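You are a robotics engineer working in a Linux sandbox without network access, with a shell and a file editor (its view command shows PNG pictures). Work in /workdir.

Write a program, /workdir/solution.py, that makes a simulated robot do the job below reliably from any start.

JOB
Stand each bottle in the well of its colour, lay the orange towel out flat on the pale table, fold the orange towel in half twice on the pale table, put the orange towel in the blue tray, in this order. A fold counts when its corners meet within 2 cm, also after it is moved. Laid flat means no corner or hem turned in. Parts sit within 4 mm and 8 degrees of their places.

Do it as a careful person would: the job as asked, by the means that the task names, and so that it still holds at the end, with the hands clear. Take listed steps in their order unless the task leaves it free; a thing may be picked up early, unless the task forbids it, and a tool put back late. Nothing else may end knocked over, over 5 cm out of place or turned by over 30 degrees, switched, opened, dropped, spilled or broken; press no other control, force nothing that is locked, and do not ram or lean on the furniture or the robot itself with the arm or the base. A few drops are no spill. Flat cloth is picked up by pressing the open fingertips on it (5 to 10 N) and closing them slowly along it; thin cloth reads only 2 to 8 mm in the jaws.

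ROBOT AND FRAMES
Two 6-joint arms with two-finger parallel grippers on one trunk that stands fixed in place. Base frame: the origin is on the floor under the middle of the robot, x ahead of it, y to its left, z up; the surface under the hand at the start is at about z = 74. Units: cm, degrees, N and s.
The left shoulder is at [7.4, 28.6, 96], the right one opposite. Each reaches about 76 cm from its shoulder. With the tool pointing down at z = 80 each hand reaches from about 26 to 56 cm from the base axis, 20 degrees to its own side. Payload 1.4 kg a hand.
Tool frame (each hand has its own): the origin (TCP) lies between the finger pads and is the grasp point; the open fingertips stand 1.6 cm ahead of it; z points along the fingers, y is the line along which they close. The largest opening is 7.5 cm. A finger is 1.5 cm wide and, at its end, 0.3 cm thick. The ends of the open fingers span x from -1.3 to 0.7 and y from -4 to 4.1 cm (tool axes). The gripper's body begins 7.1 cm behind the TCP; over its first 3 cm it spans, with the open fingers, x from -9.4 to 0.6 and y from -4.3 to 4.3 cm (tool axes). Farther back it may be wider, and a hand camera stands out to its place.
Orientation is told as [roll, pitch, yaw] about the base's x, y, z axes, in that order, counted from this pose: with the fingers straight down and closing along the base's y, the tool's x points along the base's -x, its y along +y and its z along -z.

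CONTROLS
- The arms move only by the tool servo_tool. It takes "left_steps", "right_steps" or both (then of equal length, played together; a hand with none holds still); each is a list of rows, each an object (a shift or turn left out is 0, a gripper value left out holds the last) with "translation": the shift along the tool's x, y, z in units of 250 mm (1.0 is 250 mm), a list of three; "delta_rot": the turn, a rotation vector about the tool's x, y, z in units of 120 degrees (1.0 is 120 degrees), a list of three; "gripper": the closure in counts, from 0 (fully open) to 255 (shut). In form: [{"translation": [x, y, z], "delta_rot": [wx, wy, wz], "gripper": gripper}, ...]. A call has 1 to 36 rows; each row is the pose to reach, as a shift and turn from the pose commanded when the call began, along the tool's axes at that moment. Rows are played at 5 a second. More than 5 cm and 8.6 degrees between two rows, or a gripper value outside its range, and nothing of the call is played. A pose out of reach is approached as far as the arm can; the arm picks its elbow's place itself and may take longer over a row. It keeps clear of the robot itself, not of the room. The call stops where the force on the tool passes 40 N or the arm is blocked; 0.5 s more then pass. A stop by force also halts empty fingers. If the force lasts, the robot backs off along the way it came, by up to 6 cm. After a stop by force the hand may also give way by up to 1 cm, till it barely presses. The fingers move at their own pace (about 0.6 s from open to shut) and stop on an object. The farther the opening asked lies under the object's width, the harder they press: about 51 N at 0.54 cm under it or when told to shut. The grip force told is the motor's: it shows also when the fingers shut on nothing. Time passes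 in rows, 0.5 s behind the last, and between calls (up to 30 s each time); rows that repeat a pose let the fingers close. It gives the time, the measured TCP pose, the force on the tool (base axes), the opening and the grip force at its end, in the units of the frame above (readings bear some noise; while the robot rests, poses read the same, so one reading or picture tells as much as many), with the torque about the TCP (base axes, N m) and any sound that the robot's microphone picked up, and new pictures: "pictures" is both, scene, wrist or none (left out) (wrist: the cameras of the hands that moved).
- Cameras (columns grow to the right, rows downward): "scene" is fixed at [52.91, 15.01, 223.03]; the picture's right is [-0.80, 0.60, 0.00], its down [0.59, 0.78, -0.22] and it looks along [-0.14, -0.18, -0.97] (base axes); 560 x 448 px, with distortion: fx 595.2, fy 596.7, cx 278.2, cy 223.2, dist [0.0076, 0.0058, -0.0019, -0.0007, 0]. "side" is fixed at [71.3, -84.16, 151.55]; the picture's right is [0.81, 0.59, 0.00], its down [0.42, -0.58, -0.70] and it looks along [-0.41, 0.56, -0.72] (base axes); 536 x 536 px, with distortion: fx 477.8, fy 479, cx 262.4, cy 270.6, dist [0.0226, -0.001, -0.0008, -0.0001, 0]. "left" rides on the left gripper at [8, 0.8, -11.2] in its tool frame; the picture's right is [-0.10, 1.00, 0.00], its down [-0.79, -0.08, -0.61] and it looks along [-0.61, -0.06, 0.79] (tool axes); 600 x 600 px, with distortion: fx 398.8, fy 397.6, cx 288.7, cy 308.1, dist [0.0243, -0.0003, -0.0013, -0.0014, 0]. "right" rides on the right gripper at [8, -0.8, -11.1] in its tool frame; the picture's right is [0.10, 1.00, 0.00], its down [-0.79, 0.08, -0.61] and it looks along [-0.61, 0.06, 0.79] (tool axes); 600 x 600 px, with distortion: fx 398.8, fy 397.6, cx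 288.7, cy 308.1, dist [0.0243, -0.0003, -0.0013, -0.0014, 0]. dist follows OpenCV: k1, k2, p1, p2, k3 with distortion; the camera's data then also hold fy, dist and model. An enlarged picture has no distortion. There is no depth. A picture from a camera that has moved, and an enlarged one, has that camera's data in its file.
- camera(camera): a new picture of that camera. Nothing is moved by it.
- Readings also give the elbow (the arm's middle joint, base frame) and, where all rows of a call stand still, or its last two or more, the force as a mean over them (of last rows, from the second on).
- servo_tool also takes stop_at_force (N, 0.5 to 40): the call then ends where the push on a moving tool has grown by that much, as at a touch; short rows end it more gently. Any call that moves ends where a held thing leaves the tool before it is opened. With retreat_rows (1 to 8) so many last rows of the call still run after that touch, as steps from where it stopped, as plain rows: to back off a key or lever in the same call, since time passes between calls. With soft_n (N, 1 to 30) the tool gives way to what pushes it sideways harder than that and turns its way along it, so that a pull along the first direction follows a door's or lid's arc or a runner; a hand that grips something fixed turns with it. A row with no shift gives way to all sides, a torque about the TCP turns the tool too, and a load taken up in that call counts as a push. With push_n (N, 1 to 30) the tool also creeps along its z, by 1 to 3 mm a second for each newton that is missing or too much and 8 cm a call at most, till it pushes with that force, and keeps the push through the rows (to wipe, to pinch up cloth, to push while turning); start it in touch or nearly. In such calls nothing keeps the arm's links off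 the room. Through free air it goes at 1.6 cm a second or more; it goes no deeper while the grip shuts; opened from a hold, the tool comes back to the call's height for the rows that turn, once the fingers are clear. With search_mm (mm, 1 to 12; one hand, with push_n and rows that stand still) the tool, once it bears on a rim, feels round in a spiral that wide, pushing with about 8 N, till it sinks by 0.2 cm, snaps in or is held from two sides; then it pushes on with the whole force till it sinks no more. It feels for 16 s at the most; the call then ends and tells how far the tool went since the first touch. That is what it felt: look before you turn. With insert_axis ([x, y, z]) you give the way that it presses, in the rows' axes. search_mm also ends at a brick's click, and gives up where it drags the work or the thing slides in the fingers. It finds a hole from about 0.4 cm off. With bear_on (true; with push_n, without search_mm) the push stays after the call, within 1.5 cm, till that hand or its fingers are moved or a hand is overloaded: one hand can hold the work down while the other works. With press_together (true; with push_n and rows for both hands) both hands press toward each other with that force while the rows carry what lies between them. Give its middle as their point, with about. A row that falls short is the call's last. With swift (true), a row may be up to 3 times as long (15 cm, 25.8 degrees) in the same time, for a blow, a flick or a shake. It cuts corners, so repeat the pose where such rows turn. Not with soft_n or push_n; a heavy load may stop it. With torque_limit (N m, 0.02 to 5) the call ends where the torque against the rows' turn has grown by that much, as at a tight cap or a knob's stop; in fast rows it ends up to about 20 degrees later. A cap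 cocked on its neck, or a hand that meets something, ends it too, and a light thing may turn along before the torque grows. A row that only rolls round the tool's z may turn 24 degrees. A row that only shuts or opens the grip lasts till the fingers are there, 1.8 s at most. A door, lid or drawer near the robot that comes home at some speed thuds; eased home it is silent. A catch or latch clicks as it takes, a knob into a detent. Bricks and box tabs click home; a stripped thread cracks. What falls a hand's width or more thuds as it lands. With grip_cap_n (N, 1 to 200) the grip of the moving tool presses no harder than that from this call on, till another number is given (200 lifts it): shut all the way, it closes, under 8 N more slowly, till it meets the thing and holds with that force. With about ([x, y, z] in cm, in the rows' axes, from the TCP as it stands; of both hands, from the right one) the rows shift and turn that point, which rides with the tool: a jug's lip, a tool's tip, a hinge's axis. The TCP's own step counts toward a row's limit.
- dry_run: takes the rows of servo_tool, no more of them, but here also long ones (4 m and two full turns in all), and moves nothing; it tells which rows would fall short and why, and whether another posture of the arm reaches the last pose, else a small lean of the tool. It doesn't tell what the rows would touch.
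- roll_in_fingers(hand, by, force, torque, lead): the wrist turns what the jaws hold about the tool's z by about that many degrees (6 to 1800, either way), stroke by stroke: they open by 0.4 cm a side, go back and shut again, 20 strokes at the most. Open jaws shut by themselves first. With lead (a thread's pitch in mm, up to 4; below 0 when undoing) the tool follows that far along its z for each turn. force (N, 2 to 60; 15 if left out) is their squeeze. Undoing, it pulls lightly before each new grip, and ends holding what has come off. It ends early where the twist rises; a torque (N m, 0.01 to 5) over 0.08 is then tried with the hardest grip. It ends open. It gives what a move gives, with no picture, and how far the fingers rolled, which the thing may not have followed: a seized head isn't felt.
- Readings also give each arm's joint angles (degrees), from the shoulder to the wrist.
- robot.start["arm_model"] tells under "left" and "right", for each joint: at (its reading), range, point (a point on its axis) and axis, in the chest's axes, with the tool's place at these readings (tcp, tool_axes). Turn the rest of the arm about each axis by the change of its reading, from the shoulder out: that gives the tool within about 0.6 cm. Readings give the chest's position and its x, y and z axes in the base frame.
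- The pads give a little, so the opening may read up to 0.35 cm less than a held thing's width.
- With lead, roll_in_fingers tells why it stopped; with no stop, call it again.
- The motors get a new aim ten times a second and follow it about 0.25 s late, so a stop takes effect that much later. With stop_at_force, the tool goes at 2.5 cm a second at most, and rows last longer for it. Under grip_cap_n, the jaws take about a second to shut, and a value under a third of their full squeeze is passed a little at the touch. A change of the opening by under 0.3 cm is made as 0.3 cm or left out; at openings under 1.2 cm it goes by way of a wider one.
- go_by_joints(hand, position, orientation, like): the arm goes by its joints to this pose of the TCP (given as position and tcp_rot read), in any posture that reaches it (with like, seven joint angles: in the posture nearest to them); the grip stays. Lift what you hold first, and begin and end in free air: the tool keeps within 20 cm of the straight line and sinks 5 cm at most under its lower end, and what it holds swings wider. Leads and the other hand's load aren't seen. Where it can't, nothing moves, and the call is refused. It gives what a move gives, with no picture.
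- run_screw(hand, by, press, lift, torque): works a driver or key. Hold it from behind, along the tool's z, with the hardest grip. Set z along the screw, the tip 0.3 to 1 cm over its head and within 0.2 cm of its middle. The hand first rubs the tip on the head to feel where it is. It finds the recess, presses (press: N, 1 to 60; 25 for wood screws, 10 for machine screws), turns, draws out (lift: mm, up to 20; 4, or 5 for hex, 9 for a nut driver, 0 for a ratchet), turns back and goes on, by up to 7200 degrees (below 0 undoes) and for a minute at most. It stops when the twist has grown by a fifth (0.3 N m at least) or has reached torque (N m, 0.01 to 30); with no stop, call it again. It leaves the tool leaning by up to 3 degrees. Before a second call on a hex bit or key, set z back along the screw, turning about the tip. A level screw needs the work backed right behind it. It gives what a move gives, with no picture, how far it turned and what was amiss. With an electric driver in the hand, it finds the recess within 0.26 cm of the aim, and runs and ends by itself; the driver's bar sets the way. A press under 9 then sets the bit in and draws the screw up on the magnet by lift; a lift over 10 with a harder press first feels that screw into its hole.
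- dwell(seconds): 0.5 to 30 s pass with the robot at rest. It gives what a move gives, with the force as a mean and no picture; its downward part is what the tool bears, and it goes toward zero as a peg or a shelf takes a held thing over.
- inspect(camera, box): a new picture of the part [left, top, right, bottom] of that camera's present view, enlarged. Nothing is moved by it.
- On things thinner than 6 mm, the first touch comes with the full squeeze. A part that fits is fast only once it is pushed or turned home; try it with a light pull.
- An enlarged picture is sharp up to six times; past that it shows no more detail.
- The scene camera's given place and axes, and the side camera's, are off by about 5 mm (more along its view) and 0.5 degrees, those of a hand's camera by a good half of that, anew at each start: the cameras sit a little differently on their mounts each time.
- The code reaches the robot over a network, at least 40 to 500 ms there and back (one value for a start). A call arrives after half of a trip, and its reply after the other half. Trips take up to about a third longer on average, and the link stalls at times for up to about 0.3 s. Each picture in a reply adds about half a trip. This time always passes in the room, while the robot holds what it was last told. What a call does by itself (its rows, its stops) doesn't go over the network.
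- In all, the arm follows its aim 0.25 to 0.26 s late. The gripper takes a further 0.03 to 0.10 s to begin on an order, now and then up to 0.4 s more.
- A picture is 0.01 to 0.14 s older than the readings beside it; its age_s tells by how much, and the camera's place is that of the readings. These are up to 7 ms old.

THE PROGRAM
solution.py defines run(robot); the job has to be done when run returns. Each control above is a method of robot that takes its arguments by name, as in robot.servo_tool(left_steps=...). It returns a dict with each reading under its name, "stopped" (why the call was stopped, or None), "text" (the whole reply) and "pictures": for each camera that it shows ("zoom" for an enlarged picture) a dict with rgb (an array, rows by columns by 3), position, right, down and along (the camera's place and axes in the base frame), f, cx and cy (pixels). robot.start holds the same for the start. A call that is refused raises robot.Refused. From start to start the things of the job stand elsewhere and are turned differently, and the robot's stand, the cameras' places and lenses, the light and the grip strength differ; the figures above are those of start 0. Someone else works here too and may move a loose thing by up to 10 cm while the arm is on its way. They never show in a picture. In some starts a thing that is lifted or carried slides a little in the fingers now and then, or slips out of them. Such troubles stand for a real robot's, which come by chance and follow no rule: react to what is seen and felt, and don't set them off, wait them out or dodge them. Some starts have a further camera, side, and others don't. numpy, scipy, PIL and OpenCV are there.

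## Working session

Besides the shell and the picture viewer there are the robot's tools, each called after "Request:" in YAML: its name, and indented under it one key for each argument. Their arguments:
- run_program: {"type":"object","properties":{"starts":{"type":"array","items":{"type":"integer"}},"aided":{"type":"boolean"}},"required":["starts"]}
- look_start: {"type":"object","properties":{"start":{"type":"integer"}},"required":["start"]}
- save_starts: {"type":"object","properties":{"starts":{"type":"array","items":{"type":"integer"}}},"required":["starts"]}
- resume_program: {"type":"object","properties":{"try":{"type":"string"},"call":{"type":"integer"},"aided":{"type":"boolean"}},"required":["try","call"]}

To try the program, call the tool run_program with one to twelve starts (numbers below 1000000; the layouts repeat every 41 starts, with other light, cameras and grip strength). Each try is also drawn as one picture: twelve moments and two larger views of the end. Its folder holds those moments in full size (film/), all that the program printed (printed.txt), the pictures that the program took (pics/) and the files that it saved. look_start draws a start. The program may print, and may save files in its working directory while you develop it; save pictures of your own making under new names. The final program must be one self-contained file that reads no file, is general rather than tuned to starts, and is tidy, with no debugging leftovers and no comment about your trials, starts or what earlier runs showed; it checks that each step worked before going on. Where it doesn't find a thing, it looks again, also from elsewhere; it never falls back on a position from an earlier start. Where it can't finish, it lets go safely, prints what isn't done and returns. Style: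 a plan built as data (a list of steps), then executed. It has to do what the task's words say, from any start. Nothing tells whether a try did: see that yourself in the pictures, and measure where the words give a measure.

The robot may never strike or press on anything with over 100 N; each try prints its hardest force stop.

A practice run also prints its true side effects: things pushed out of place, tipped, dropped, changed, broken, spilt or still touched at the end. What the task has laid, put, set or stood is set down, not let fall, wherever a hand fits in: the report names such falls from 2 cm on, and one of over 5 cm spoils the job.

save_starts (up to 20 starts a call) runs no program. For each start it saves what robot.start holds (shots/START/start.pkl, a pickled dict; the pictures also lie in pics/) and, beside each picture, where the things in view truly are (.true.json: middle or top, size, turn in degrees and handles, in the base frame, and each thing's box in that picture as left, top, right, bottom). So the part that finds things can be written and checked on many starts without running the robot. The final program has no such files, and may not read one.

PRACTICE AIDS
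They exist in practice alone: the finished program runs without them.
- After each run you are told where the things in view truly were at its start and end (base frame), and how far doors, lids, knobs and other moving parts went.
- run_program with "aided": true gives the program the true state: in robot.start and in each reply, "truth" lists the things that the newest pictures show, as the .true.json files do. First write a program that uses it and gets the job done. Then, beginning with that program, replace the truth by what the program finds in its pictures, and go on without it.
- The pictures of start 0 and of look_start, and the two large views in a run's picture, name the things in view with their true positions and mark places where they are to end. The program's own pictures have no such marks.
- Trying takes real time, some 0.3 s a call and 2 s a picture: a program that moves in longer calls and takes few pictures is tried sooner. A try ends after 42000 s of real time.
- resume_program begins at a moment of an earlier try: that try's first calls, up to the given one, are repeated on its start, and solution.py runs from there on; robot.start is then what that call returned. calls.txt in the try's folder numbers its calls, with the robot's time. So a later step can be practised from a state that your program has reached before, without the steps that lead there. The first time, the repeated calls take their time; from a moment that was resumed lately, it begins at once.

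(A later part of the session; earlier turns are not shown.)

```bash
cd /workdir && cat src/p1_base.py
```

```text
"""Stand five bottles in their wells, then flatten, fold and put away a towel.

All lengths are in cm and all angles in degrees, in the robot's base frame.
The arms are first calibrated against the scene camera, using the grain of the table.
run() then builds the plan as a list of steps and carries it out, checking each step.
"""
import contextlib
import itertools
from collections import Counter, namedtuple
from functools import partial
from operator import itemgetter

import cv2
import numpy as np
from scipy.ndimage import gaussian_filter1d, minimum_filter1d
from scipy.optimize import least_squares, linear_sum_assignment
from scipy.spatial.transform import Rotation

TABLE_Z = 74.0
UP = np.array([0.0, 0.0, 1.0])
HANDS = {"left": 1, "right": -1}
FINGERS_DOWN = np.diag([-1.0, 1.0, -1.0])
FULL_OPENING = 7.5
FINGERTIP = np.array([-0.1, 0.0, 1.6])
WRIST = np.array([-4.4, 0.0, -16.63])
UPPER_ARM, FOREARM, FOREARM_BEND, WRIST_LINK = 26.4, 25.224, 13.76, 7.4
JOINT_RANGE = np.array([[-140, 140], [-88, 118], [20, 175], [-88, 88], [-88, 88], [-118, 118]])
# The wrist follows only while it is bent by no more than this beyond the elbow.
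WRIST_OVER_ELBOW = 39.0
TRAVEL_Z = 88.0

Pose = namedtuple("Pose", "p R")


class Trouble(Exception):
    """An attempt did not go as planned."""


# ---------------------------------------------------------------- geometry

def turn(axes, degrees):
    return Rotation.from_euler(axes, degrees, degrees=True).as_matrix()


def turn_by(vector):
    turns = Rotation.from_rotvec(np.reshape(vector, (-1, 3)), degrees=True)
    return turns.as_matrix().reshape(*np.shape(vector), 3)


def turn_vector(matrix):
    return Rotation.from_matrix(matrix).as_rotvec(degrees=True)


def norm(v):
    return np.linalg.norm(v, axis=-1)


def unit(v):
    return np.asarray(v, float) / np.maximum(norm(v), 1e-9)[..., None]


def heading(degrees):
    a = np.radians(degrees)
    return np.stack([np.cos(a), np.sin(a), 0 * a], -1)


def bearing(v):
    return np.degrees(np.arctan2(v[..., 1], v[..., 0]))


def wrapped(degrees):
    return (degrees + 180) % 360 - 180


def at_height(p, z):
    p = np.asarray(p, float)
    return np.stack([p[..., 0], p[..., 1], 0 * p[..., 0] + z], -1)


def attitude(yaw, lean=0.0, side=0.0):
    """Axes of a tool turned by yaw, whose fingers lean toward yaw and to the left of that."""
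    yaw, lean, side = np.broadcast_arrays(yaw, lean, side)
    return (turn_by(yaw[..., None] * UP) @ turn_by(np.stack([side, -lean, 0 * yaw], -1))
            @ FINGERS_DOWN)


def yaw_of(R):
    M = R @ FINGERS_DOWN
    return np.degrees(np.arctan2(M[..., 1, 0] - M[..., 0, 1], M[..., 0, 0] + M[..., 1, 1]))


def combinations(*values):
    return np.array(list(itertools.product(*values)), float).T


def tip_pose(tip, R):
    return Pose(np.asarray(tip, float) - R @ FINGERTIP, R)


def frame(origin, facing):
    return Pose(np.asarray(origin, float), turn("z", facing))


def shifted(pose, by):
    return Pose(pose.p + by, pose.R)


def placed(pose, points):
    return pose.p + np.asarray(points, float) @ pose.R.T


def chosen(poses, index):
    return Pose(poses.p[index], poses.R[index])


def stacked(poses):
    return Pose(*map(np.array, zip(*poses)))


def local(pose, points):
    return (points - pose.p) @ pose.R


def circle(radius, z=0.0, count=24):
    return radius * heading(np.arange(count) * 360 / count) + z * UP


def rectangle(length, width):
    return np.array([[1, 1, 0], [-1, 1, 0], [-1, -1, 0], [1, -1, 0]]) * [length / 2, width / 2, 0]


# ---------------------------------------------------------------- arm model

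def shoulder(hand):
    return np.array([6.0, 30.0 * HANDS[hand], 96.0])


def skeleton(hand, q):
    """The elbow, the forearm's end, the wrist's motor and the tool's pose at joint angles q."""
    pitch = q[..., 1] + q[..., 2] + q[..., 3] - 180
    out = heading(q[..., 0])

    def link(length, degrees):
        a = np.radians(degrees)[..., None]
        return length * (np.sin(a) * out + np.cos(a) * UP)

    elbow = shoulder(hand) + 2 * out + link(UPPER_ARM, q[..., 1])
    end = elbow + link(FOREARM, q[..., 1] + q[..., 2] - FOREARM_BEND)
    wrist = end - link(WRIST_LINK, pitch)
    R = (turn_by(q[..., :1] * UP) @ turn_by(np.multiply.outer(pitch, [0, 1, 0]))
         @ turn_by(q[..., 4:5] * [1, 0, 0]) @ turn_by(q[..., 5:] * UP) @ FINGERS_DOWN)
    return elbow, end, wrist + link(6.3, pitch + 90), Pose(wrist - R @ WRIST, R)


def forward(hand, q):
    return skeleton(hand, np.asarray(q, float))[3]


def inverse(hand, pose):
    """Joint angles for a pose; one that is too far away gives a straight elbow."""
    w = pose.p + pose.R @ WRIST - shoulder(hand)
    swing = bearing(w)
    M = turn_by(-swing[..., None] * UP) @ pose.R @ FINGERS_DOWN
    pitch = np.arctan2(M[..., 0, 2], M[..., 2, 2])
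    tilt = -np.arcsin(np.clip(M[..., 1, 2], -1, 1))
    roll = np.arctan2(M[..., 1, 0], M[..., 1, 1])
    r = norm(w[..., :2]) + WRIST_LINK * np.sin(pitch) - 2
    z = w[..., 2] + WRIST_LINK * np.cos(pitch)
    cosine = (r * r + z * z - UPPER_ARM ** 2 - FOREARM ** 2) / (2 * UPPER_ARM * FOREARM)
    bend = np.arccos(np.clip(cosine, -1, 1))
    lift = np.arctan2(r, z) - np.arctan2(FOREARM * np.sin(bend), UPPER_ARM + FOREARM * np.cos(bend))
    bend = bend + np.radians(FOREARM_BEND)
    return np.degrees(np.stack(
        [np.radians(swing), lift, bend, np.pi + pitch - lift - bend, tilt, roll], -1))


def joint_slack(q):
    """Degrees left before the first joint comes to its end; below 0 is out of reach."""
    return np.minimum(np.minimum(q - JOINT_RANGE[:, 0], JOINT_RANGE[:, 1] - q).min(-1),
                      WRIST_OVER_ELBOW + q[..., 2] - q[..., 3])


def joint_errors(q, errors):
    """True minus read joint angles: six zero offsets, and the sag of four joints."""
    lift, fore, pitch, tilt = np.radians(
        [q[..., 1], q[..., 1] + q[..., 2] - FOREARM_BEND, q[..., 1:4].sum(-1) - 180, q[..., 4]])
    lever = np.sin(fore) - 0.35 * np.sin(pitch)
    load = np.stack([0 * lift, (np.sin(lift) + lever) / 2, lever, -np.sin(pitch),
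                     -np.sin(tilt) * np.cos(pitch), 0 * lift], -1)
    return errors[:6] + load * np.r_[0, errors[6:10], 0]


# Six joint offsets, four sags, and the shift and turn of the hand camera on its mount.
USUAL_ERRORS = np.r_[np.zeros(6), 0, 0.45, 0.55, 0.13, np.zeros(6)]
ERROR_SPREAD = np.r_[1.2, 0.7, 0.9, 2, 2, 2, [0.25] * 4, [0.22] * 3, [0.25] * 3]


class Arm:
    """One arm: converts between true poses and those that its motors read and are told."""

    def __init__(self, hand, reading):
        self.hand = hand
        self.errors = USUAL_ERRORS
        self.take(reading)
        self.told = self.read
        view = View.of(reading["pictures"][hand])
        self.mount = Pose(local(self.read, view.pose.p), self.read.R.T @ view.pose.R)
        self.camera = View(view.rgb, view.K, self.mount)

    def take(self, reading):
        self.read = Pose(np.array(reading[self.hand + "_position"], float),
                         turn("xyz", reading[self.hand + "_tcp_rot"]) @ FINGERS_DOWN)
        self.opening = reading[self.hand + "_grip_width"]
        self.force = np.array(reading[self.hand + "_force"], float)

    def truly(self, pose, errors=None):
        q = inverse(self.hand, pose)
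        return forward(self.hand, q + joint_errors(q, self.errors if errors is None else errors))

    def joints_for(self, pose):
        q = inverse(self.hand, pose)
        return q - joint_errors(q, self.errors)

    def slack(self, pose):
        return joint_slack(self.joints_for(pose))

    def command(self, pose):
        """The pose to tell the motors so that the tool truly comes to this one, or nearest."""
        q = self.joints_for(pose)
        bend = max(0, JOINT_RANGE[2, 0] - q[2], (q[3] - q[2] - WRIST_OVER_ELBOW) / 1.5)
        q[1:4] += [-bend / 2, bend, -bend / 2]
        return forward(self.hand, np.clip(q, *(JOINT_RANGE + [0.3, -0.3]).T))

    def camera_pose(self, read, errors):
        tool = self.truly(read, errors)
        return Pose(tool.p + tool.R @ (self.mount.p + errors[10:13]),
                    tool.R @ turn_by(errors[13:16]) @ self.mount.R)

    @property
    def pose(self):
        return self.truly(self.read)

    @property
    def aim(self):
        return self.truly(self.told)

    @property
    def tip(self):
        return placed(self.pose, FINGERTIP)

    def between(self, a, b, fractions):
        """Poses on the way from a to b: straight where the joints allow it."""
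        t = np.asarray(fractions)[:, None]
        line = a.p + t * (b.p - a.p)
        straight = Pose(line, a.R @ turn_by(t * turn_vector(a.R.T @ b.R)))
        qa, qb = inverse(self.hand, a), inverse(self.hand, b)
        swung = forward(self.hand, qa + t * (qb - qa))
        least = min(0.2, joint_slack(qa), joint_slack(qb)) - 0.1
        for way in (straight, Pose(line, swung.R)):
            if joint_slack(inverse(self.hand, way)).min() >= least:
                return way
        return swung


# ---------------------------------------------------------------- pictures

class Grid:
    """A level raster: its rows run along x and its columns along y."""

    def __init__(self, low, high, step):
        self.low, self.step = np.array(low[:2], float), step
        self.shape = tuple(np.ceil((np.array(high[:2]) - self.low) / step).astype(int))

    @classmethod
    def around(cls, centre, radius, step):
        return cls(np.asarray(centre) - radius, np.asarray(centre) + radius, step)

    def point(self, cells, z=TABLE_Z):
        return at_height(self.low + self.step * np.asarray(cells, float), z)

    def points(self, z=TABLE_Z):
        return self.point(np.moveaxis(np.indices(self.shape), 0, -1), z)

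    def corners(self, z=TABLE_Z):
        return self.point(np.array([[0, 0], [0, 1], [1, 1], [1, 0]]) * self.shape, z)

    def pixel(self, points):
        return ((np.asarray(points)[..., :2] - self.low) / self.step)[..., ::-1]


class View:
    """A picture freed of distortion, with the pose of its camera."""

    def __init__(self, rgb, K, pose):
        self.rgb, self.K, self.pose = rgb, K, pose
        self.balance = np.ones(3)

    @classmethod
    def of(cls, picture):
        K = np.array([[picture["f"], 0, picture["cx"]],
                      [0, picture.get("fy", picture["f"]), picture["cy"]], [0, 0, 1]], float)
        rgb = np.ascontiguousarray(picture["rgb"], np.uint8)
        if picture.get("dist") is not None:
            rgb = cv2.undistort(rgb, K, np.array(picture["dist"], float))
        axes = np.array([picture[k] for k in ("right", "down", "along")], float).T
        return cls(rgb, K, Pose(np.array(picture["position"], float), axes))

    def pixel(self, points):
        seen = local(self.pose, np.asarray(points, float)) @ self.K.T
        return seen[..., :2] / np.maximum(seen[..., 2:], 1e-3)

    def ray(self, pixels):
        return at_height(pixels, 1) @ np.linalg.inv(self.K).T @ self.pose.R.T

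    def point(self, pixels, z):
        ray = self.ray(pixels)
        return self.pose.p + ray * (z - self.pose.p[2]) / np.minimum(ray[..., 2:], -1e-3)

    def table_points(self):
        return self.point(np.indices(self.rgb.shape[1::-1]).T, TABLE_Z)

    def shows(self, points, border=0):
        px = self.pixel(points)
        return np.all((px >= border) & (px < np.array(self.rgb.shape[1::-1]) - 1 - border), -1)

    def from_above(self, image, grid, z=TABLE_Z):
        """The image, as it falls on a grid at height z."""
        H = self.K @ self.pose.R.T @ np.c_[[0, grid.step, 0], [grid.step, 0, 0],
                                           grid.point([0, 0], z) - self.pose.p]
        flat = cv2.warpPerspective(image, H, grid.shape[::-1],
                                   flags=cv2.INTER_LINEAR | cv2.WARP_INVERSE_MAP)
        rows, columns = np.ogrid[:grid.shape[0], :grid.shape[1]]
        flat[H[2, 0] * columns + H[2, 1] * rows + H[2, 2] < 1] = 0
        return flat


def sample(image, pixels):
    pixels = np.asarray(pixels, np.float32)
    flat = pixels.reshape(-1, pixels.shape[-2] if pixels.ndim > 1 else 1, 2)
    values = cv2.remap(np.asarray(image, np.float32), flat, None, cv2.INTER_LINEAR)
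    return values.reshape(pixels.shape[:-1] + image.shape[2:])


def blurred(image, sigma):
    return cv2.GaussianBlur(np.asarray(image, np.float32), (0, 0), sigma)


def morph(mask, operation, radius):
    disc = cv2.getStructuringElement(cv2.MORPH_ELLIPSE, (2 * radius + 1,) * 2)
    return cv2.morphologyEx(mask.astype(np.uint8), operation, disc) > 0


def hull_mask(shape, pixels):
    mask = np.zeros(shape[:2], np.uint8)
    corners = np.round(np.clip(pixels, -9000, 9000)).astype(np.int32).reshape(-1, 2)
    return cv2.fillConvexPoly(mask, cv2.convexHull(corners), 1) > 0


def patches(mask, least=1):
    """The connected parts of a mask with at least so many pixels, the largest first."""
    count, labels, stats, _ = cv2.connectedComponentsWithStats(mask.astype(np.uint8))
    areas = stats[:, cv2.CC_STAT_AREA]
    return [labels == k for k in 1 + np.argsort(-areas[1:count])[:12] if areas[k] >= least]


# ---------------------------------------------------------------- the robot

OUT_OF_REACH = "out of reach"


class Rig:
    """The robot's controls in terms of true poses and calibrated views."""

    def __init__(self, robot):
        self.robot = robot
        self.arms = {hand: Arm(hand, robot.start) for hand in HANDS}
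        self.scene = View.of(robot.start["pictures"]["scene"])
        self.balance = {camera: np.ones(3) for camera in ("scene", *HANDS)}
        # How often in a row the robot has declined a pose that the arm model allows.
        self.declined = 0

    def call(self, control, **arguments):
        try:
            reply = getattr(self.robot, control)(**arguments)
        except self.robot.Refused as refusal:
            raise Trouble(f"{control} was refused: {refusal}") from None
        for arm in self.arms.values():
            if arm.hand + "_position" in reply:
                arm.take(reply)
        return reply

    def look(self, points):
        """An enlarged scene picture that takes in these points."""
        px = self.scene.pixel(points)
        size = np.array(self.scene.rgb.shape[1::-1])
        span = size * np.clip((np.ptp(px, axis=0) / size).max(), 1 / 6, 1)
        corner = np.clip((px.min(0) + px.max(0) - span) / 2, 0, size - span)
        if span[0] > 0.9 * size[0]:
            picture = self.call("camera", camera="scene")["pictures"]["scene"]
        else:
            box = [int(v) for v in (*corner, *(corner + span))]
            picture = self.call("inspect", camera="scene", box=box)["pictures"]["zoom"]
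        view = View.of(picture)
        view.pose, view.balance = self.scene.pose, self.balance["scene"]
        dbg_view(self, view, "scene")  #dbg
        return view

    def look_around(self, centre, radius):
        return self.look(centre + circle(radius))

    def hand_view(self, hand):
        view = View.of(self.call("camera", camera=hand)["pictures"][hand])
        arm = self.arms[hand]
        view.pose, view.balance = arm.camera_pose(arm.read, arm.errors), self.balance[hand]
        dbg_view(self, view, hand)  #dbg
        return view

    def commands(self, ways, speed):
        """For each hand, the poses to tell it row by row so that it passes its waypoints."""
        rows = {hand: [] for hand in ways}
        now = {hand: self.arms[hand].told for hand in ways}

        def told(hand, goal, count):
            arm = self.arms[hand]
            return arm.between(now[hand], arm.command(goal), np.linspace(0, 1, count + 1))

        def excess(leg):
            angles = norm(turn_vector(leg.R[:-1].transpose(0, 2, 1) @ leg.R[1:]))
            return max(norm(np.diff(leg.p, axis=0)).max() / min(speed / 5, 4.8), angles.max() / 8.3)

        for goals in zip(*ways.values()):
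            count = 12
            for attempt in range(6):
                legs = [told(hand, goal, count) for hand, goal in zip(ways, goals)]
                worst = max(map(excess, legs))
                if attempt and worst <= 1:
                    break
                count = max(1, int(np.ceil(count * worst)))
            for hand, leg in zip(ways, legs):
                rows[hand] += [Pose(p, R) for p, R in zip(leg.p[1:], leg.R[1:])]
                now[hand] = rows[hand][-1]
        return rows

    def steps(self, hand, poses, openings=None):
        origin = self.arms[hand].told
        steps = [{"translation": (local(origin, pose.p) / 25).tolist(),
                  "delta_rot": (turn_vector(origin.R.T @ pose.R) / 120).tolist()} for pose in poses]
        for step, opening in zip(steps, [] if openings is None else openings):
            step["gripper"] = int(round(255 * np.clip(1 - opening / FULL_OPENING, 0, 1)))
        return steps

    def move(self, ways, speed=23.0, opening=None, rest=0, loaded=False, **options):
        """Lead hands through their waypoints together; gives the reason if that was cut short.

        opening is one width for all rows, or a list of widths for the first rows.
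        loaded tells that the hands press or pull, and so may rest away from their aim.
        """
        rows = self.commands(ways, speed)
        count = max(len(next(iter(rows.values()))), np.size(opening)) + rest
        rows = {hand: poses + poses[-1:] * (count - len(poses)) for hand, poses in rows.items()}
        if opening is not None:
            opening = np.pad(np.atleast_1d(opening), (0, count), "edge")
        for first in range(0, count, 36):
            part = slice(first, first + 36)
            widths = None if opening is None else opening[part]
            steps = {hand + "_steps": self.steps(hand, rows[hand][part], widths) for hand in rows}
            reply = self.call("servo_tool", **steps, **options)
            stopped = OUT_OF_REACH if OUT_OF_REACH in reply["text"] else reply["stopped"]
            for hand in rows:
                arm, goal = self.arms[hand], rows[hand][part][-1]
                if norm(arm.read.p - goal.p) > 1.5 and not (stopped or loaded or options):
                    self.call("dwell", seconds=0.8)
                dbg_move(self, hand, goal, reply, options)  #dbg
                missed = (norm(arm.read.p - goal.p) > 0.45
                          or norm(turn_vector(goal.R.T @ arm.read.R)) > 1.5)
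                unturned = norm(turn_vector(goal.R.T @ arm.told.R)) < 1
                if stopped or "push_n" in options or missed and not loaded:
                    arm.told = Pose(arm.read.p, goal.R if options and unturned else arm.read.R)
                else:
                    arm.told = goal
            if stopped:
                return stopped
        return None

    def travel(self, ways, **options):
        """A move that has to run to its end."""
        stopped = self.move(ways, **options)
        if stopped:
            raise Trouble(stopped)

    def go(self, hand, *poses, **options):
        self.travel({hand: poses}, **options)

    def settle(self, hand, goal, tolerance):
        """Make up for what friction and sag leave between a hand and its goal, short of a touch."""
        arm = self.arms[hand]
        for _ in range(4):
            miss, twist = goal.p - arm.pose.p, turn_vector(goal.R @ arm.pose.R.T)
            there = norm(miss * [1, 1, 0.5]) < tolerance and norm(twist) < 12 * tolerance
            if there or miss[2] < -0.25 and arm.force[2] > 5:
                break
            self.go(hand, Pose(arm.aim.p + 0.8 * miss, turn_by(0.6 * twist) @ arm.aim.R))

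    def set_jaws(self, hands, opening, **options):
        return self.move({hand: [self.arms[hand].aim] for hand in hands}, opening=opening,
                         **options)

    def allows(self, hand, poses):
        """Whether the robot's own check finds these poses in reach, one after the other."""
        arm = self.arms[hand]
        steps = self.steps(hand, [arm.command(pose) for pose in poses])
        try:
            text = self.call("dry_run", **{hand + "_steps": steps})["text"]
        except Trouble:
            return False
        dbg("dry run", poses[-1].p, text)  #dbg
        return "fall short" not in text
```

```bash
cd /workdir && echo "CAP=1300" > src/all.py && python3 dev/build.py all && rm -rf src_bak081pre && cp -r src src_bak081
```

```text
2817 lines
```

Request:
run_program:
  starts: [0,8,14,15,16,17,18,19,20,21,22,23]
  aided: true

```text
start 0: the program ran to its end; ended at 1310 s after 617 calls; force stops 0; side effects: drip towel is still touched; picture: runs/081_start0/film.png
truly, at the start (base frame, cm): white bottle holder middle [39.1, 22.4, 76.3], turned -88.0 degrees; green treatment bottle middle [20.4, 13.5, 75.4], turned 95.0 degrees; blue treatment bottle middle [32.5, 32.6, 78.9], turned 27.0 degrees; yellow treatment bottle middle [28.9, 11.7, 78.9], turned -88.0 degrees; purple treatment bottle middle [28.6, 22.1, 78.9], turned -88.0 degrees; red treatment bottle middle [20.2, 16.4, 75.4], turned -82.0 degrees; orange towel middle [33.4, -22.4, 76.4], its own corners [[42.5, -24.1, 74.3], [39.5, -13.2, 74.3], [32.8, -9.0, 74.3], [20.2, -30.2, 74.5]], 28% lying open; pale table top [50.0, -29.2, 74.0], turned 90.0 degrees; towel tray top [32.7, -45.9, 74.4], turned -67.0 degrees; small project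 board middle [34.1, 22.2, 74.4], turned -88.0 degrees; blue tray middle [32.7, -45.9, 75.7], turned -67.0 degrees
truly, at the end (base frame, cm): white bottle holder middle [39.1, 22.4, 76.3], turned -88.0 degrees; green treatment bottle middle [38.9, 32.1, 79.4], turned 161.0 degrees; blue treatment bottle middle [39.0, 27.1, 79.4], turned 72.0 degrees; yellow treatment bottle middle [39.2, 22.3, 79.4], turned -58.0 degrees; purple treatment bottle middle [39.2, 17.6, 79.4], turned -88.0 degrees; red treatment bottle middle [39.5, 12.7, 79.4], turned 16.0 degrees; orange towel middle [34.1, -6.7, 75.6], its own corners [[26.3, -0.6, 74.3], [31.6, -7.4, 74.3], [48.7, -3.3, 74.3], [45.4, -2.5, 74.3]], 36% lying open; pale table top [50.0, -29.2, 74.0], turned 90.0 degrees; towel tray top [33.0, -48.8, 74.4], turned -69.0 degrees; small project board middle [34.1, 22.2, 74.4], turned -88.0 degrees; blue tray middle [33.0, -48.8, 75.7], turned -69.0 degrees
put the towel in the tray: a pinch missed the cloth, or a layer of it
put the towel in the tray: a pinch missed the cloth, or a layer of it
lay the towel out flat: a pinch missed the cloth, or a layer of it
lay the towel out flat: no tip of the towel is in reach
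lay the towel out flat: the left hand missed the hanging towel's end
capped

start 8: the program ran to its end; ended at 1053 s after 541 calls; force stops 0; side effects: none; picture: runs/081_start8/film.png
truly, at the start (base frame, cm): white bottle holder middle [43.4, 14.4, 76.3], turned -99.0 degrees; green treatment bottle middle [36.2, 22.9, 78.9], turned 105.0 degrees; blue treatment bottle middle [37.6, 31.4, 78.9], turned -88.0 degrees; yellow treatment bottle middle [29.0, 16.8, 78.9], turned -7.0 degrees; purple treatment bottle middle [23.5, 23.7, 75.4], turned 92.0 degrees; red treatment bottle middle [35.4, 15.6, 78.9], turned -86.0 degrees; orange towel middle [44.4, -10.0, 76.3], its own corners [[53.4, -10.1, 74.3], [48.8, 0.3, 74.3], [39.0, 0.8, 79.1], [34.8, -20.7, 74.4]], 28% lying open; pale table top [55.0, -29.2, 74.0], turned 90.0 degrees; towel tray top [39.1, -41.8, 74.4], turned -73.0 degrees; small project board middle [37.0, 21.6, 74.4], turned -96.0 degrees; blue tray middle [39.1, -41.8, 75.7], turned -73.0 degrees
truly, at the end (base frame, cm): white bottle holder middle [43.4, 14.4, 76.3], turned -99.0 degrees; green treatment bottle middle [45.1, 23.9, 79.4], turned 109.0 degrees; blue treatment bottle middle [44.3, 19.1, 79.4], turned -98.0 degrees; yellow treatment bottle middle [43.5, 14.5, 79.4], turned -2.0 degrees; purple treatment bottle middle [42.5, 9.8, 79.4], turned -70.0 degrees; red treatment bottle middle [42.0, 5.1, 79.4], turned -157.0 degrees; orange towel middle [37.7, -41.0, 75.7], its own corners [[50.7, -33.3, 75.2], [22.6, -38.9, 75.2], [22.5, -39.6, 74.7], [50.9, -32.9, 74.7]], 26% lying open; pale table top [55.0, -29.2, 74.0], turned 90.0 degrees; towel tray top [38.0, -41.5, 74.4], turned -76.0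 degrees; blue tray middle [38.0, -41.5, 75.7], turned -76.0 degrees; small project board middle [37.0, 21.6, 74.4], turned -96.0 degrees
The job is done.

start 14: the program ran to its end; ended at 1364 s after 653 calls; force stops 0; side effects: towel tray was pushed out of place; drip towel is still touched; picture: runs/081_start14/film.png
truly, at the start (base frame, cm): white bottle holder middle [42.6, 20.4, 76.3], turned -87.0 degrees; green treatment bottle middle [32.3, 14.6, 78.9], turned -87.0 degrees; blue treatment bottle middle [31.6, 30.2, 78.9], turned -87.0 degrees; yellow treatment bottle middle [29.8, 9.0, 78.9], turned 96.0 degrees; purple treatment bottle middle [29.1, 19.8, 78.9], turned 142.0 degrees; red treatment bottle middle [31.8, 25.0, 78.9], turned -87.0 degrees; orange towel middle [45.4, -13.8, 76.1], its own corners [[54.4, -14.0, 74.3], [48.2, -3.2, 74.3], [39.8, -0.7, 77.1], [34.8, -24.2, 74.4]], 29% lying open; pale table top [55.0, -29.2, 74.0], turned 90.0 degrees; towel tray top [36.6, -40.0, 74.4], turned -95.0 degrees; small project board middle [37.6, 20.1, 74.4], turned -87.0 degrees; blue tray middle [36.6, -40.0, 75.7], turned -95.0 degrees
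truly, at the end (base frame, cm): white bottle holder middle [42.6, 20.4, 76.3], turned -87.0 degrees; green treatment bottle middle [42.2, 29.9, 79.4], turned -56.0 degrees; blue treatment bottle middle [42.3, 25.0, 79.4], turned -86.0 degrees; yellow treatment bottle middle [42.6, 20.5, 79.4], turned -129.0 degrees; purple treatment bottle middle [42.8, 15.4, 79.4], turned 143.0 degrees; red treatment bottle middle [43.2, 10.8, 79.4], turned -101.0 degrees; orange towel middle [50.8, -14.3, 75.6], its own corners [[58.3, -1.0, 74.3], [53.8, -29.6, 74.3], [53.7, -29.3, 75.0], [57.4, -0.9, 75.4]], 25% lying open; pale table top [55.0, -29.2, 74.0], turned 90.0 degrees; towel tray top [36.6, -46.5, 74.4], turned -95.0 degrees; small project board middle [37.6, 20.1, 74.4], turned -87.0 degrees; blue tray middle [36.6, -46.5, 75.7], turned -95.0 degrees
lay the towel out flat: no tip of the towel is in reach
lay the towel out flat: no tip of the towel is in reach
lay the towel out flat: the left hand missed the hanging towel's end
lay the towel out flat: the right hand holds no cloth
capped

start 15: the program ran to its end; ended at 757 s after 405 calls; force stops 0; side effects: none; picture: runs/081_start15/film.png
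truly, at the start (base frame, cm): white bottle holder middle [42.5, 35.0, 76.3], turned 80.0 degrees; green treatment bottle middle [35.0, 17.8, 78.9], turned -83.0 degrees; blue treatment bottle middle [31.8, 39.8, 75.4], turned -173.0 degrees; yellow treatment bottle middle [45.4, 19.7, 78.9], turned 87.0 degrees; purple treatment bottle middle [34.4, 22.9, 78.9], turned -83.0 degrees; red treatment bottle middle [25.7, 13.6, 75.5], turned -94.0 degrees; orange towel middle [39.9, -19.7, 76.3], its own corners [[49.3, -20.0, 74.3], [44.0, -9.4, 74.3], [34.4, -6.0, 74.3], [31.1, -30.8, 74.4]], 29% lying open; pale table top [55.0, -29.2, 74.0], turned 90.0 degrees; towel tray top [34.3, -48.1, 74.4], turned -88.0 degrees; small project board middle [39.8, 23.6, 74.4], turned -83.0 degrees; blue tray middle [34.3, -48.1, 75.7], turned -88.0 degrees
truly, at the end (base frame, cm): white bottle holder middle [42.5, 35.0, 76.3], turned 80.0 degrees; green treatment bottle middle [40.8, 25.5, 79.4], turned -63.0 degrees; blue treatment bottle middle [41.8, 30.2, 79.4], turned -144.0 degrees; yellow treatment bottle middle [42.4, 34.9, 79.4], turned 92.0 degrees; purple treatment bottle middle [43.5, 39.7, 79.4], turned 163.0 degrees; red treatment bottle middle [44.1, 44.4, 79.4], turned 145.0 degrees; orange towel middle [32.6, -46.3, 75.7], its own corners [[17.8, -41.7, 74.7], [46.6, -41.8, 74.7], [47.1, -41.5, 75.1], [18.2, -41.0, 75.1]], 27% lying open; pale table top [55.0, -29.2, 74.0], turned 90.0 degrees; towel tray top [33.4, -47.4, 74.4], turned -91.0 degrees; blue tray middle [33.4, -47.4, 75.7], turned -91.0 degrees; small project board middle [39.8, 23.5, 74.4], turned -83.0 degrees
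stand each bottle in its well: the left hand missed the red bottle
put the towel in the tray: a pinch missed the cloth, or a layer of it
The job is done.

start 16: the program ran to its end; ended at 706 s after 344 calls; force stops 0; side effects: none; picture: runs/081_start16/film.png
truly, at the start (base frame, cm): white bottle holder middle [44.4, 27.6, 76.3], turned -96.0 degrees; green treatment bottle middle [24.9, 21.9, 75.4], turned 84.0 degrees; blue treatment bottle middle [36.9, 38.2, 78.9], turned 95.0 degrees; yellow treatment bottle middle [36.0, 11.4, 75.4], turned -6.0 degrees; purple treatment bottle middle [25.0, 33.1, 75.4], turned -97.0 degrees; red treatment bottle middle [35.9, 27.7, 78.9], turned -109.0 degrees; orange towel middle [43.4, -6.2, 76.3], its own corners [[52.8, -7.5, 74.3], [47.9, 3.2, 74.3], [41.2, 6.9, 74.3], [31.7, -15.5, 74.4]], 29% lying open; pale table top [55.0, -24.2, 74.0], turned 90.0 degrees; towel tray top [44.2, -51.7, 74.4], turned -94.0 degrees; small project board middle [39.5, 28.2, 74.4], turned -96.0 degrees
truly, at the end (base frame, cm): white bottle holder middle [44.4, 27.6, 76.3], turned -96.0 degrees; green treatment bottle middle [45.5, 37.1, 79.4], turned 84.0 degrees; blue treatment bottle middle [44.9, 32.5, 79.4], turned 73.0 degrees; yellow treatment bottle middle [44.3, 27.6, 79.4], turned -112.0 degrees; purple treatment bottle middle [44.1, 22.7, 79.4], turned 40.0 degrees; red treatment bottle middle [43.4, 18.2, 79.4], turned -130.0 degrees; orange towel middle [43.3, -50.3, 75.7], its own corners [[58.5, -46.7, 75.1], [29.3, -44.0, 75.2], [28.9, -44.9, 74.7], [57.7, -46.9, 74.7]], 25% lying open; pale table top [55.0, -24.2, 74.0], turned 90.0 degrees; towel tray top [43.1, -51.6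, 74.4], turned -96.0 degrees; blue tray middle [43.1, -51.6, 75.7], turned -96.0 degrees; small project board middle [39.5, 28.2, 74.4], turned -96.0 degrees
The job is done.

start 17: the program ran to its end; ended at 1365 s after 673 calls; force stops 3, the hardest at 53 N; side effects: towel tray was pushed out of place; picture: runs/081_start17/film.png
truly, at the start (base frame, cm): white bottle holder middle [37.5, 29.3, 76.3], turned -98.0 degrees; green treatment bottle middle [24.3, 21.9, 78.9], turned 172.0 degrees; blue treatment bottle middle [32.2, 48.5, 75.4], turned 169.0 degrees; yellow treatment bottle middle [31.6, 28.9, 78.9], turned 94.0 degrees; purple treatment bottle middle [19.5, 37.9, 75.4], turned 79.0 degrees; red treatment bottle middle [19.8, 45.7, 75.4], turned -104.0 degrees; orange towel middle [38.1, -8.9, 76.2], its own corners [[47.1, -9.6, 74.3], [41.1, 1.4, 74.3], [32.4, 3.1, 77.9], [28.3, -19.1, 74.3]], 29% lying open; pale table top [50.0, -19.2, 74.0], turned 90.0 degrees; towel tray top [36.3, -46.2, 74.4], turned -106.0 degrees; small project board middle [32.6, 30.0, 74.4], turned -98.0 degrees
truly, at the end (base frame, cm): white bottle holder middle [37.5, 29.3, 76.3], turned -98.0 degrees; green treatment bottle middle [39.0, 38.8, 79.4], turned -149.0 degrees; blue treatment bottle middle [38.1, 33.9, 79.4], turned -143.0 degrees; yellow treatment bottle middle [37.4, 29.4, 79.4], turned 89.0 degrees; purple treatment bottle middle [36.7, 24.4, 79.4], turned -127.0 degrees; red treatment bottle middle [36.1, 19.7, 79.4], turned 84.0 degrees; orange towel middle [44.3, -5.9, 74.6], its own corners [[58.3, 6.7, 74.3], [54.1, -22.4, 74.3], [51.4, -21.3, 75.0], [55.9, 7.0, 75.9]], 53% lying open; pale table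 top [50.0, -19.2, 74.0], turned 90.0 degrees; towel tray top [38.7, -51.3, 74.4], turned 163.0 degrees; blue tray middle [38.7, -51.3, 75.7], turned 163.0 degrees; small project board middle [32.6, 30.0, 74.4], turned -98.0 degrees
lay the towel out flat: no tip of the towel is in reach
fold the towel in half: out of reach
fold the towel in half: out of reach
capped

start 18: the program ran to its end; ended at 1432 s after 586 calls; force stops 0; side effects: none; picture: runs/081_start18/film.png
truly, at the start (base frame, cm): white bottle holder middle [35.8, 23.0, 76.3], turned 87.0 degrees; green treatment bottle middle [19.3, 13.7, 75.4], turned 92.0 degrees; blue treatment bottle middle [22.1, 35.2, 75.4], turned 6.0 degrees; yellow treatment bottle middle [27.0, 4.9, 78.9], turned -140.0 degrees; purple treatment bottle middle [26.7, 24.6, 78.9], turned 30.0 degrees; red treatment bottle middle [28.4, 10.5, 78.9], turned 60.0 degrees; orange towel middle [40.0, -17.4, 76.2], its own corners [[49.5, -16.5, 74.3], [41.9, -6.8, 74.3], [33.6, -4.4, 74.3], [30.3, -27.2, 74.4]], 31% lying open; pale table top [50.0, -34.2, 74.0], turned 90.0 degrees; towel tray top [40.9, -53.8, 74.4], turned -99.0 degrees; small project board middle [32.7, 17.7, 74.4], turned -88.0 degrees; blue tray middle [40.9, -53.8, 75.7], turned -99.0 degrees
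truly, at the end (base frame, cm): white bottle holder middle [35.8, 23.0, 76.3], turned 87.0 degrees; green treatment bottle middle [19.3, 13.7, 75.4], turned 92.0 degrees; blue treatment bottle middle [35.4, 18.3, 79.4], turned -139.0 degrees; yellow treatment bottle middle [35.7, 23.0, 79.4], turned -113.0 degrees; purple treatment bottle middle [35.8, 27.8, 79.4], turned 42.0 degrees; red treatment bottle middle [36.1, 32.4, 79.4], turned 57.0 degrees; orange towel middle [40.6, -52.6, 75.8], its own corners [[27.1, -47.0, 75.2], [56.0, -49.4, 74.7], [54.1, -50.6, 74.7], [26.8, -48.5, 74.7]], 27% lying open; pale table top [50.0, -34.2, 74.0], turned 90.0 degrees; towel tray top [40.1, -53.5, 74.4], turned -101.0 degrees
stand each bottle in its well: the left hand missed the green bottle
stand each bottle in its well: the left hand missed the green bottle
stand each bottle in its well: stopped in row 4 (left hand): the held thing left the tool; the commanded pose is now the measured one
stand each bottle in its well: the left hand missed the green bottle
stand each bottle in its well: the left hand missed the green bottle
stand each bottle in its well: the left hand missed the green bottle
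stand each bottle in its well: the left hand missed the green bottle
stand each bottle in its well: the left hand missed the green bottle
stand each bottle in its well: the left hand missed the green bottle
stand each bottle in its well: the left hand missed the green bottle
stand each bottle in its well: the left hand missed the green bottle
stand each bottle in its well: the left hand missed the green bottle
stand each bottle in its well: the left hand missed the green bottle
stand each bottle in its well: the left hand missed the green bottle
stand each bottle in its well: the left hand missed the green bottle
stand each bottle in its well: the left hand missed the green bottle
stand each bottle in its well: the left hand missed the green bottle
stand each bottle in its well: the left hand missed the green bottle
stand each bottle in its well: the left hand missed the green bottle
stand each bottle in its well: the left hand missed the green bottle
stand each bottle in its well: the left hand missed the green bottle
stand each bottle in its well: the left hand missed the green bottle
stand each bottle in its well: the left hand missed the green bottle
stand each bottle in its well: the left hand missed the green bottle
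stand each bottle in its well: the left hand missed the green bottle
stand each bottle in its well: the left hand missed the green bottle
lay the towel out flat: no tip of the towel is in reach
put the towel in the tray: a pinch missed the cloth, or a layer of it
Not done: stand each bottle in its well; leave the towel in the tray with its corners within 2 cm

start 19: the program ran to its end; ended at 580 s after 346 calls; force stops 1, the hardest at 47 N; side effects: none; picture: runs/081_start19/film.png
truly, at the start (base frame, cm): white bottle holder middle [39.9, 35.4, 76.3], turned 110.0 degrees; green treatment bottle middle [32.4, 27.6, 78.9], turned -84.0 degrees; blue treatment bottle middle [28.0, 43.0, 78.9], turned -161.0 degrees; yellow treatment bottle middle [33.0, 22.4, 78.9], turned -84.0 degrees; purple treatment bottle middle [31.9, 32.7, 78.9], turned -84.0 degrees; red treatment bottle middle [31.3, 37.9, 78.9], turned -84.0 degrees; orange towel middle [39.2, -9.4, 76.1], its own corners [[48.6, -11.6, 74.3], [43.7, -1.0, 74.3], [37.3, 3.9, 76.0], [25.1, -16.6, 74.5]], 31% lying open; pale table top [55.0, -19.2, 74.0], turned 90.0 degrees; towel tray top [43.2, -41.8, 74.4], turned -107.0 degrees; small project board middle [37.3, 33.3, 74.4], turned -84.0 degrees; blue tray middle [43.2, -41.8, 75.7], turned -107.0 degrees
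truly, at the end (base frame, cm): white bottle holder middle [39.9, 35.4, 76.3], turned 110.0 degrees; green treatment bottle middle [43.2, 26.4, 79.4], turned -95.0 degrees; blue treatment bottle middle [41.8, 30.8, 79.4], turned -136.0 degrees; yellow treatment bottle middle [39.9, 35.5, 79.4], turned 80.0 degrees; purple treatment bottle middle [38.4, 40.0, 79.4], turned -79.0 degrees; red treatment bottle middle [36.7, 44.5, 79.4], turned -77.0 degrees; orange towel middle [42.1, -40.6, 75.6], its own corners [[57.5, -39.9, 75.2], [30.5, -29.9, 74.9], [30.3, -32.1, 74.7], [57.6, -40.1, 74.7]], 27% lying open; pale table top [55.0, -19.2, 74.0], turned 90.0 degrees; towel tray top [42.4, -41.4, 74.4], turned -109.0 degrees; blue tray middle [42.4, -41.4, 75.7], turned -109.0 degrees; small project board middle [37.3, 33.3, 74.4], turned -84.0 degrees; folded teal t-shirt middle [37.9, -81.9, 76.9], turned -89.0 degrees; folded teal t-shirt middle [39.6, -81.4, 74.9], turned -91.0 degrees
stand each bottle in its well: stopped in row 3 (left hand): the held thing left the tool; the commanded pose is now the measured one
stand each bottle in its well: stopped in row 3 (left hand): the held thing left the tool; the commanded pose is now the measured one
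stand each bottle in its well: stopped in row 4 (right hand): the held thing left the tool; the commanded pose is now the measured one
lay the towel out flat: the towel's corners are out of reach
The job is done.

start 20: the program ran to its end; ended at 1018 s after 678 calls; force stops 3, the hardest at 74 N; side effects: none; picture: runs/081_start20/film.png
truly, at the start (base frame, cm): white bottle holder middle [41.0, 15.8, 76.3], turned -105.0 degrees; green treatment bottle middle [31.8, 24.8, 78.9], turned -128.0 degrees; blue treatment bottle middle [31.4, 37.1, 78.9], turned 108.0 degrees; yellow treatment bottle middle [29.3, 10.1, 75.4], turned 173.0 degrees; purple treatment bottle middle [21.1, 29.8, 75.4], turned 79.0 degrees; red treatment bottle middle [31.9, 30.8, 78.9], turned -135.0 degrees; orange towel middle [39.6, -14.1, 76.1], its own corners [[49.0, -13.9, 74.3], [41.8, -4.0, 74.3], [35.1, -0.5, 74.5], [26.5, -21.8, 74.5]], 29% lying open; pale table top [50.0, -24.3, 74.0], turned 90.0 degrees; towel tray top [39.7, -42.5, 74.4], turned -90.0 degrees; small project board middle [34.4, 27.4, 74.4], turned -97.0 degrees; blue tray middle [39.7, -42.5, 75.7], turned -90.0 degrees
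truly, at the end (base frame, cm): white bottle holder middle [40.9, 15.8, 76.3], turned -105.0 degrees; green treatment bottle middle [43.3, 25.1, 79.4], turned -126.0 degrees; blue treatment bottle middle [42.1, 20.6, 79.4], turned 60.0 degrees; yellow treatment bottle middle [40.8, 16.0, 79.4], turned 166.0 degrees; purple treatment bottle middle [39.6, 11.3, 79.4], turned 136.0 degrees; red treatment bottle middle [38.3, 6.7, 79.4], turned -175.0 degrees; orange towel middle [45.2, -12.8, 74.6], its own corners [[51.1, -26.9, 75.8], [49.6, 1.6, 77.8], [55.2, 2.8, 74.3], [56.5, -26.6, 75.4]], 51% lying open; pale table top [50.0, -24.3, 74.0], turned 90.0 degrees; towel tray top [40.5, -43.4, 74.4], turned -89.0 degrees; blue tray middle [40.5, -43.4, 75.7], turned -89.0 degrees; small project board middle [34.4, 27.3, 74.4], turned -97.0 degrees
f reach
fold the towel in half: out of reach
fold the towel in half: out of reach
fold the towel in half: out of reach
fold the towel in half: out of reach
fold the towel in half: out of reach
fold the towel in half: out of reach
fold the towel in half: out of reach
fold the towel in half: out of reach
fold the towel in half: out of reach
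fold the towel in half: out of reach
fold the towel in half: out of reach
fold the towel in half: out of reach
fold the towel in half: out of reach
fold the towel in half: out of reach
fold the towel in half: out of reach
fold the towel in half: out of reach
fold the towel in half: out of reach
fold the towel in half: out of reach
fold the towel in half: out of reach
fold the towel in half: out of reach
fold the towel in half: out of reach
fold the towel in half: out of reach
fold the towel in half: out of reach
fold the towel in half: out of reach
fold the towel in half: out of reach
fold the towel in half: out of reach
fold the towel in half: out of reach
fold the towel in half: out of reach
fold the towel in half: out of reach
fold the towel in half: out of reach
fold the towel in half: out of reach
fold the towel in half: out of reach
fold the towel in half: out of reach
fold the towel in half: out of reach
fold the towel in half: out of reach
fold the towel in half: out of reach
fold the towel in half: out of reach
fold the towel in half: out of reach
fold the towel in half: out of reach
fold the towel in half: out of reach
fold the towel in half: out of reach
fold the towel in half: out of reach
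fold the towel in half: out of reach
fold the towel in half: out of reach
fold the towel in half: out of reach
fold the towel in half: out of reach
fold the towel in half: out of reach
fold the towel in half: out of reach
fold the towel in half: out of reach
fold the towel in half: out of reach
fold the towel in half: out of reach
fold the towel in half: out of reach
fold the towel in half: out of reach
fold the towel in half: out of reach
fold the towel in half: out of reach
fold the towel in half: out of reach
put the tray back: out of reach
put the tray back: out of reach
put the tray back: out of reach
put the tray back: out of reach
put the tray back: the tray is not where it was
put the tray back: out of reach
put the tray back: out of reach
put the tray back: out of reach
Not done: fold the towel in half; fold the towel in half again; put the towel in the tray; leave the towel in the tray with its corners within 2 cm

start 21: the program ran to its end; ended at 1278 s after 675 calls; force stops 0; side effects: none; picture: runs/081_start21/film.png
truly, at the start (base frame, cm): white bottle holder middle [41.9, 33.9, 76.3], turned -77.0 degrees; green treatment bottle middle [22.6, 25.5, 75.4], turned -90.0 degrees; blue treatment bottle middle [40.1, 8.4, 75.4], turned -177.0 degrees; yellow treatment bottle middle [28.6, 7.5, 75.5], turned 178.0 degrees; purple treatment bottle middle [34.3, 29.0, 78.9], turned 178.0 degrees; red treatment bottle middle [23.2, 28.5, 75.4], turned -87.0 degrees; orange towel middle [36.3, -16.3, 76.1], its own corners [[46.0, -18.7, 74.3], [41.2, -8.0, 74.3], [35.1, -2.6, 74.3], [22.8, -23.5, 74.4]], 32% lying open; pale table top [55.0, -29.2, 74.0], turned 90.0 degrees; towel tray top [35.7, -43.8, 74.4], turned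 -78.0 degrees; small project board middle [38.0, 25.3, 74.4], turned -88.0 degrees; blue tray middle [35.7, -43.8, 75.7], turned -78.0 degrees
truly, at the end (base frame, cm): white bottle holder middle [41.9, 33.8, 76.3], turned -77.0 degrees; green treatment bottle middle [39.8, 43.0, 79.4], turned 118.0 degrees; blue treatment bottle middle [41.0, 38.5, 79.4], turned -107.0 degrees; yellow treatment bottle middle [42.1, 33.8, 79.4], turned 116.0 degrees; purple treatment bottle middle [43.2, 29.1, 79.4], turned 175.0 degrees; red treatment bottle middle [44.0, 24.4, 79.4], turned 163.0 degrees; orange towel middle [35.4, -41.8, 75.7], its own corners [[21.0, -40.1, 74.7], [48.8, -34.5, 75.0], [48.0, -34.1, 74.8], [20.7, -41.9, 74.8]], 26% lying open; pale table top [55.0, -29.2, 74.0], turned 90.0 degrees; towel tray top [35.2, -43.2, 74.4], turned -80.0 degrees; blue tray middle [35.2, -43.2, 75.7], turned -80.0 degrees; small project board middle [38.0, 25.3, 74.4], turned -88.0 degrees
stand each bottle in its well: out of reach
stand each bottle in its well: the red bottle does not go into its well
put the towel in the tray: a pinch missed the cloth, or a layer of it
put the towel in the tray: a pinch missed the cloth, or a layer of it
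lay the towel out flat: the towel's corners are out of reach
The job is done.

start 22: the program ran to its end; ended at 1524 s after 705 calls; force stops 0; side effects: towel tray was pushed out of place; picture: runs/081_start22/film.png
truly, at the start (base frame, cm): white bottle holder middle [39.7, 33.8, 76.3], turned 101.0 degrees; green treatment bottle middle [32.6, 8.0, 78.9], turned -40.0 degrees; blue treatment bottle middle [30.3, 32.9, 78.9], turned 127.0 degrees; yellow treatment bottle middle [30.7, 22.9, 78.9], turned 11.0 degrees; purple treatment bottle middle [42.0, 14.0, 78.9], turned -60.0 degrees; red treatment bottle middle [23.6, 14.7, 75.4], turned 90.0 degrees; orange towel middle [42.7, -13.0, 76.3], its own corners [[52.0, -13.4, 74.3], [46.7, -2.8, 74.3], [36.7, -0.6, 77.9], [33.2, -24.0, 74.3]], 27% lying open; pale table top [55.0, -29.2, 74.0], turned 90.0 degrees; towel tray top [44.6, -51.5, 74.4], turned -110.0 degrees; small project board middle [37.1, 20.6, 74.4], turned -90.0 degrees; blue tray middle [44.6, -51.5, 75.7], turned -110.0 degrees
truly, at the end (base frame, cm): white bottle holder middle [39.8, 34.5, 76.3], turned 103.0 degrees; green treatment bottle middle [42.1, 25.5, 80.0], turned -13.0 degrees; blue treatment bottle middle [40.9, 30.2, 79.7], turned 125.0 degrees; yellow treatment bottle middle [39.9, 34.7, 79.4], turned 38.0 degrees; purple treatment bottle middle [38.7, 39.3, 79.0], turned -17.0 degrees; red treatment bottle middle [37.5, 44.1, 78.7], turned 28.0 degrees; orange towel middle [31.3, -12.1, 75.5], its own corners [[37.7, -26.4, 75.3], [35.9, 3.0, 75.4], [35.6, 2.9, 74.7], [38.5, -26.1, 74.7]], 28% lying open; pale table top [55.0, -29.2, 74.0], turned 90.0 degrees; towel tray top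 [30.3, -12.3, 74.4], turned -176.0 degrees; blue tray middle [30.3, -12.3, 75.7], turned -176.0 degrees; small project board middle [37.7, 21.1, 74.4], turned -88.0 degrees
lay the towel out flat: out of reach
lay the towel out flat: no tip of the towel is in reach
lay the towel out flat: no tip of the towel is in reach
lay the towel out flat: stopped in row 4 (left hand): the held thing left the tool; the commanded pose is now the measured one
lay the towel out flat: the right hand missed the hanging towel's end
capped

start 23: the program ran to its end; ended at 1396 s after 598 calls; force stops 0; side effects: none; picture: runs/081_start23/film.png
truly, at the start (base frame, cm): white bottle holder middle [44.9, 12.0, 76.3], turned 101.0 degrees; green treatment bottle middle [24.0, 18.5, 75.4], turned 84.0 degrees; blue treatment bottle middle [34.3, 27.2, 78.9], turned 164.0 degrees; yellow treatment bottle middle [28.8, 11.3, 78.9], turned 88.0 degrees; purple treatment bottle middle [35.2, 13.5, 78.9], turned 137.0 degrees; red treatment bottle middle [23.3, 26.6, 75.4], turned -91.0 degrees; orange towel middle [47.0, -17.9, 76.4], its own corners [[56.3, -18.4, 74.3], [50.3, -8.3, 74.3], [41.7, -5.5, 76.6], [36.8, -27.6, 74.4]], 27% lying open; pale table top [55.0, -34.3, 74.0], turned 90.0 degrees; towel tray top [37.5, -57.2, 74.4], turned -109.0 degrees; small project board middle [37.8, 14.7, 74.4], turned -94.0 degrees; blue tray middle [37.5, -57.2, 75.7], turned -109.0 degrees
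truly, at the end (base frame, cm): white bottle holder middle [44.9, 12.0, 76.3], turned 101.0 degrees; green treatment bottle middle [46.7, 2.4, 79.4], turned -49.0 degrees; blue treatment bottle middle [45.7, 7.4, 79.4], turned 131.0 degrees; yellow treatment bottle middle [44.9, 12.0, 79.4], turned 100.0 degrees; purple treatment bottle middle [43.9, 16.6, 79.4], turned 147.0 degrees; red treatment bottle middle [43.1, 21.4, 79.4], turned 146.0 degrees; orange towel middle [53.7, -20.5, 74.5], its own corners [[66.6, -36.5, 75.0], [69.1, -8.3, 75.6], [36.0, -4.2, 74.3], [33.5, -33.3, 74.3]], 76% lying open; pale table top [55.0, -34.3, 74.0], turned 90.0 degrees; towel tray top [37.5, -57.2, 74.4], turned -109.0 degrees; blue tray middle [37.5, -57.2, 75.7], turned -109.0 degrees; small project board middle [37.8, 14.7, 74.4], turned -94.0 degrees
capped
```

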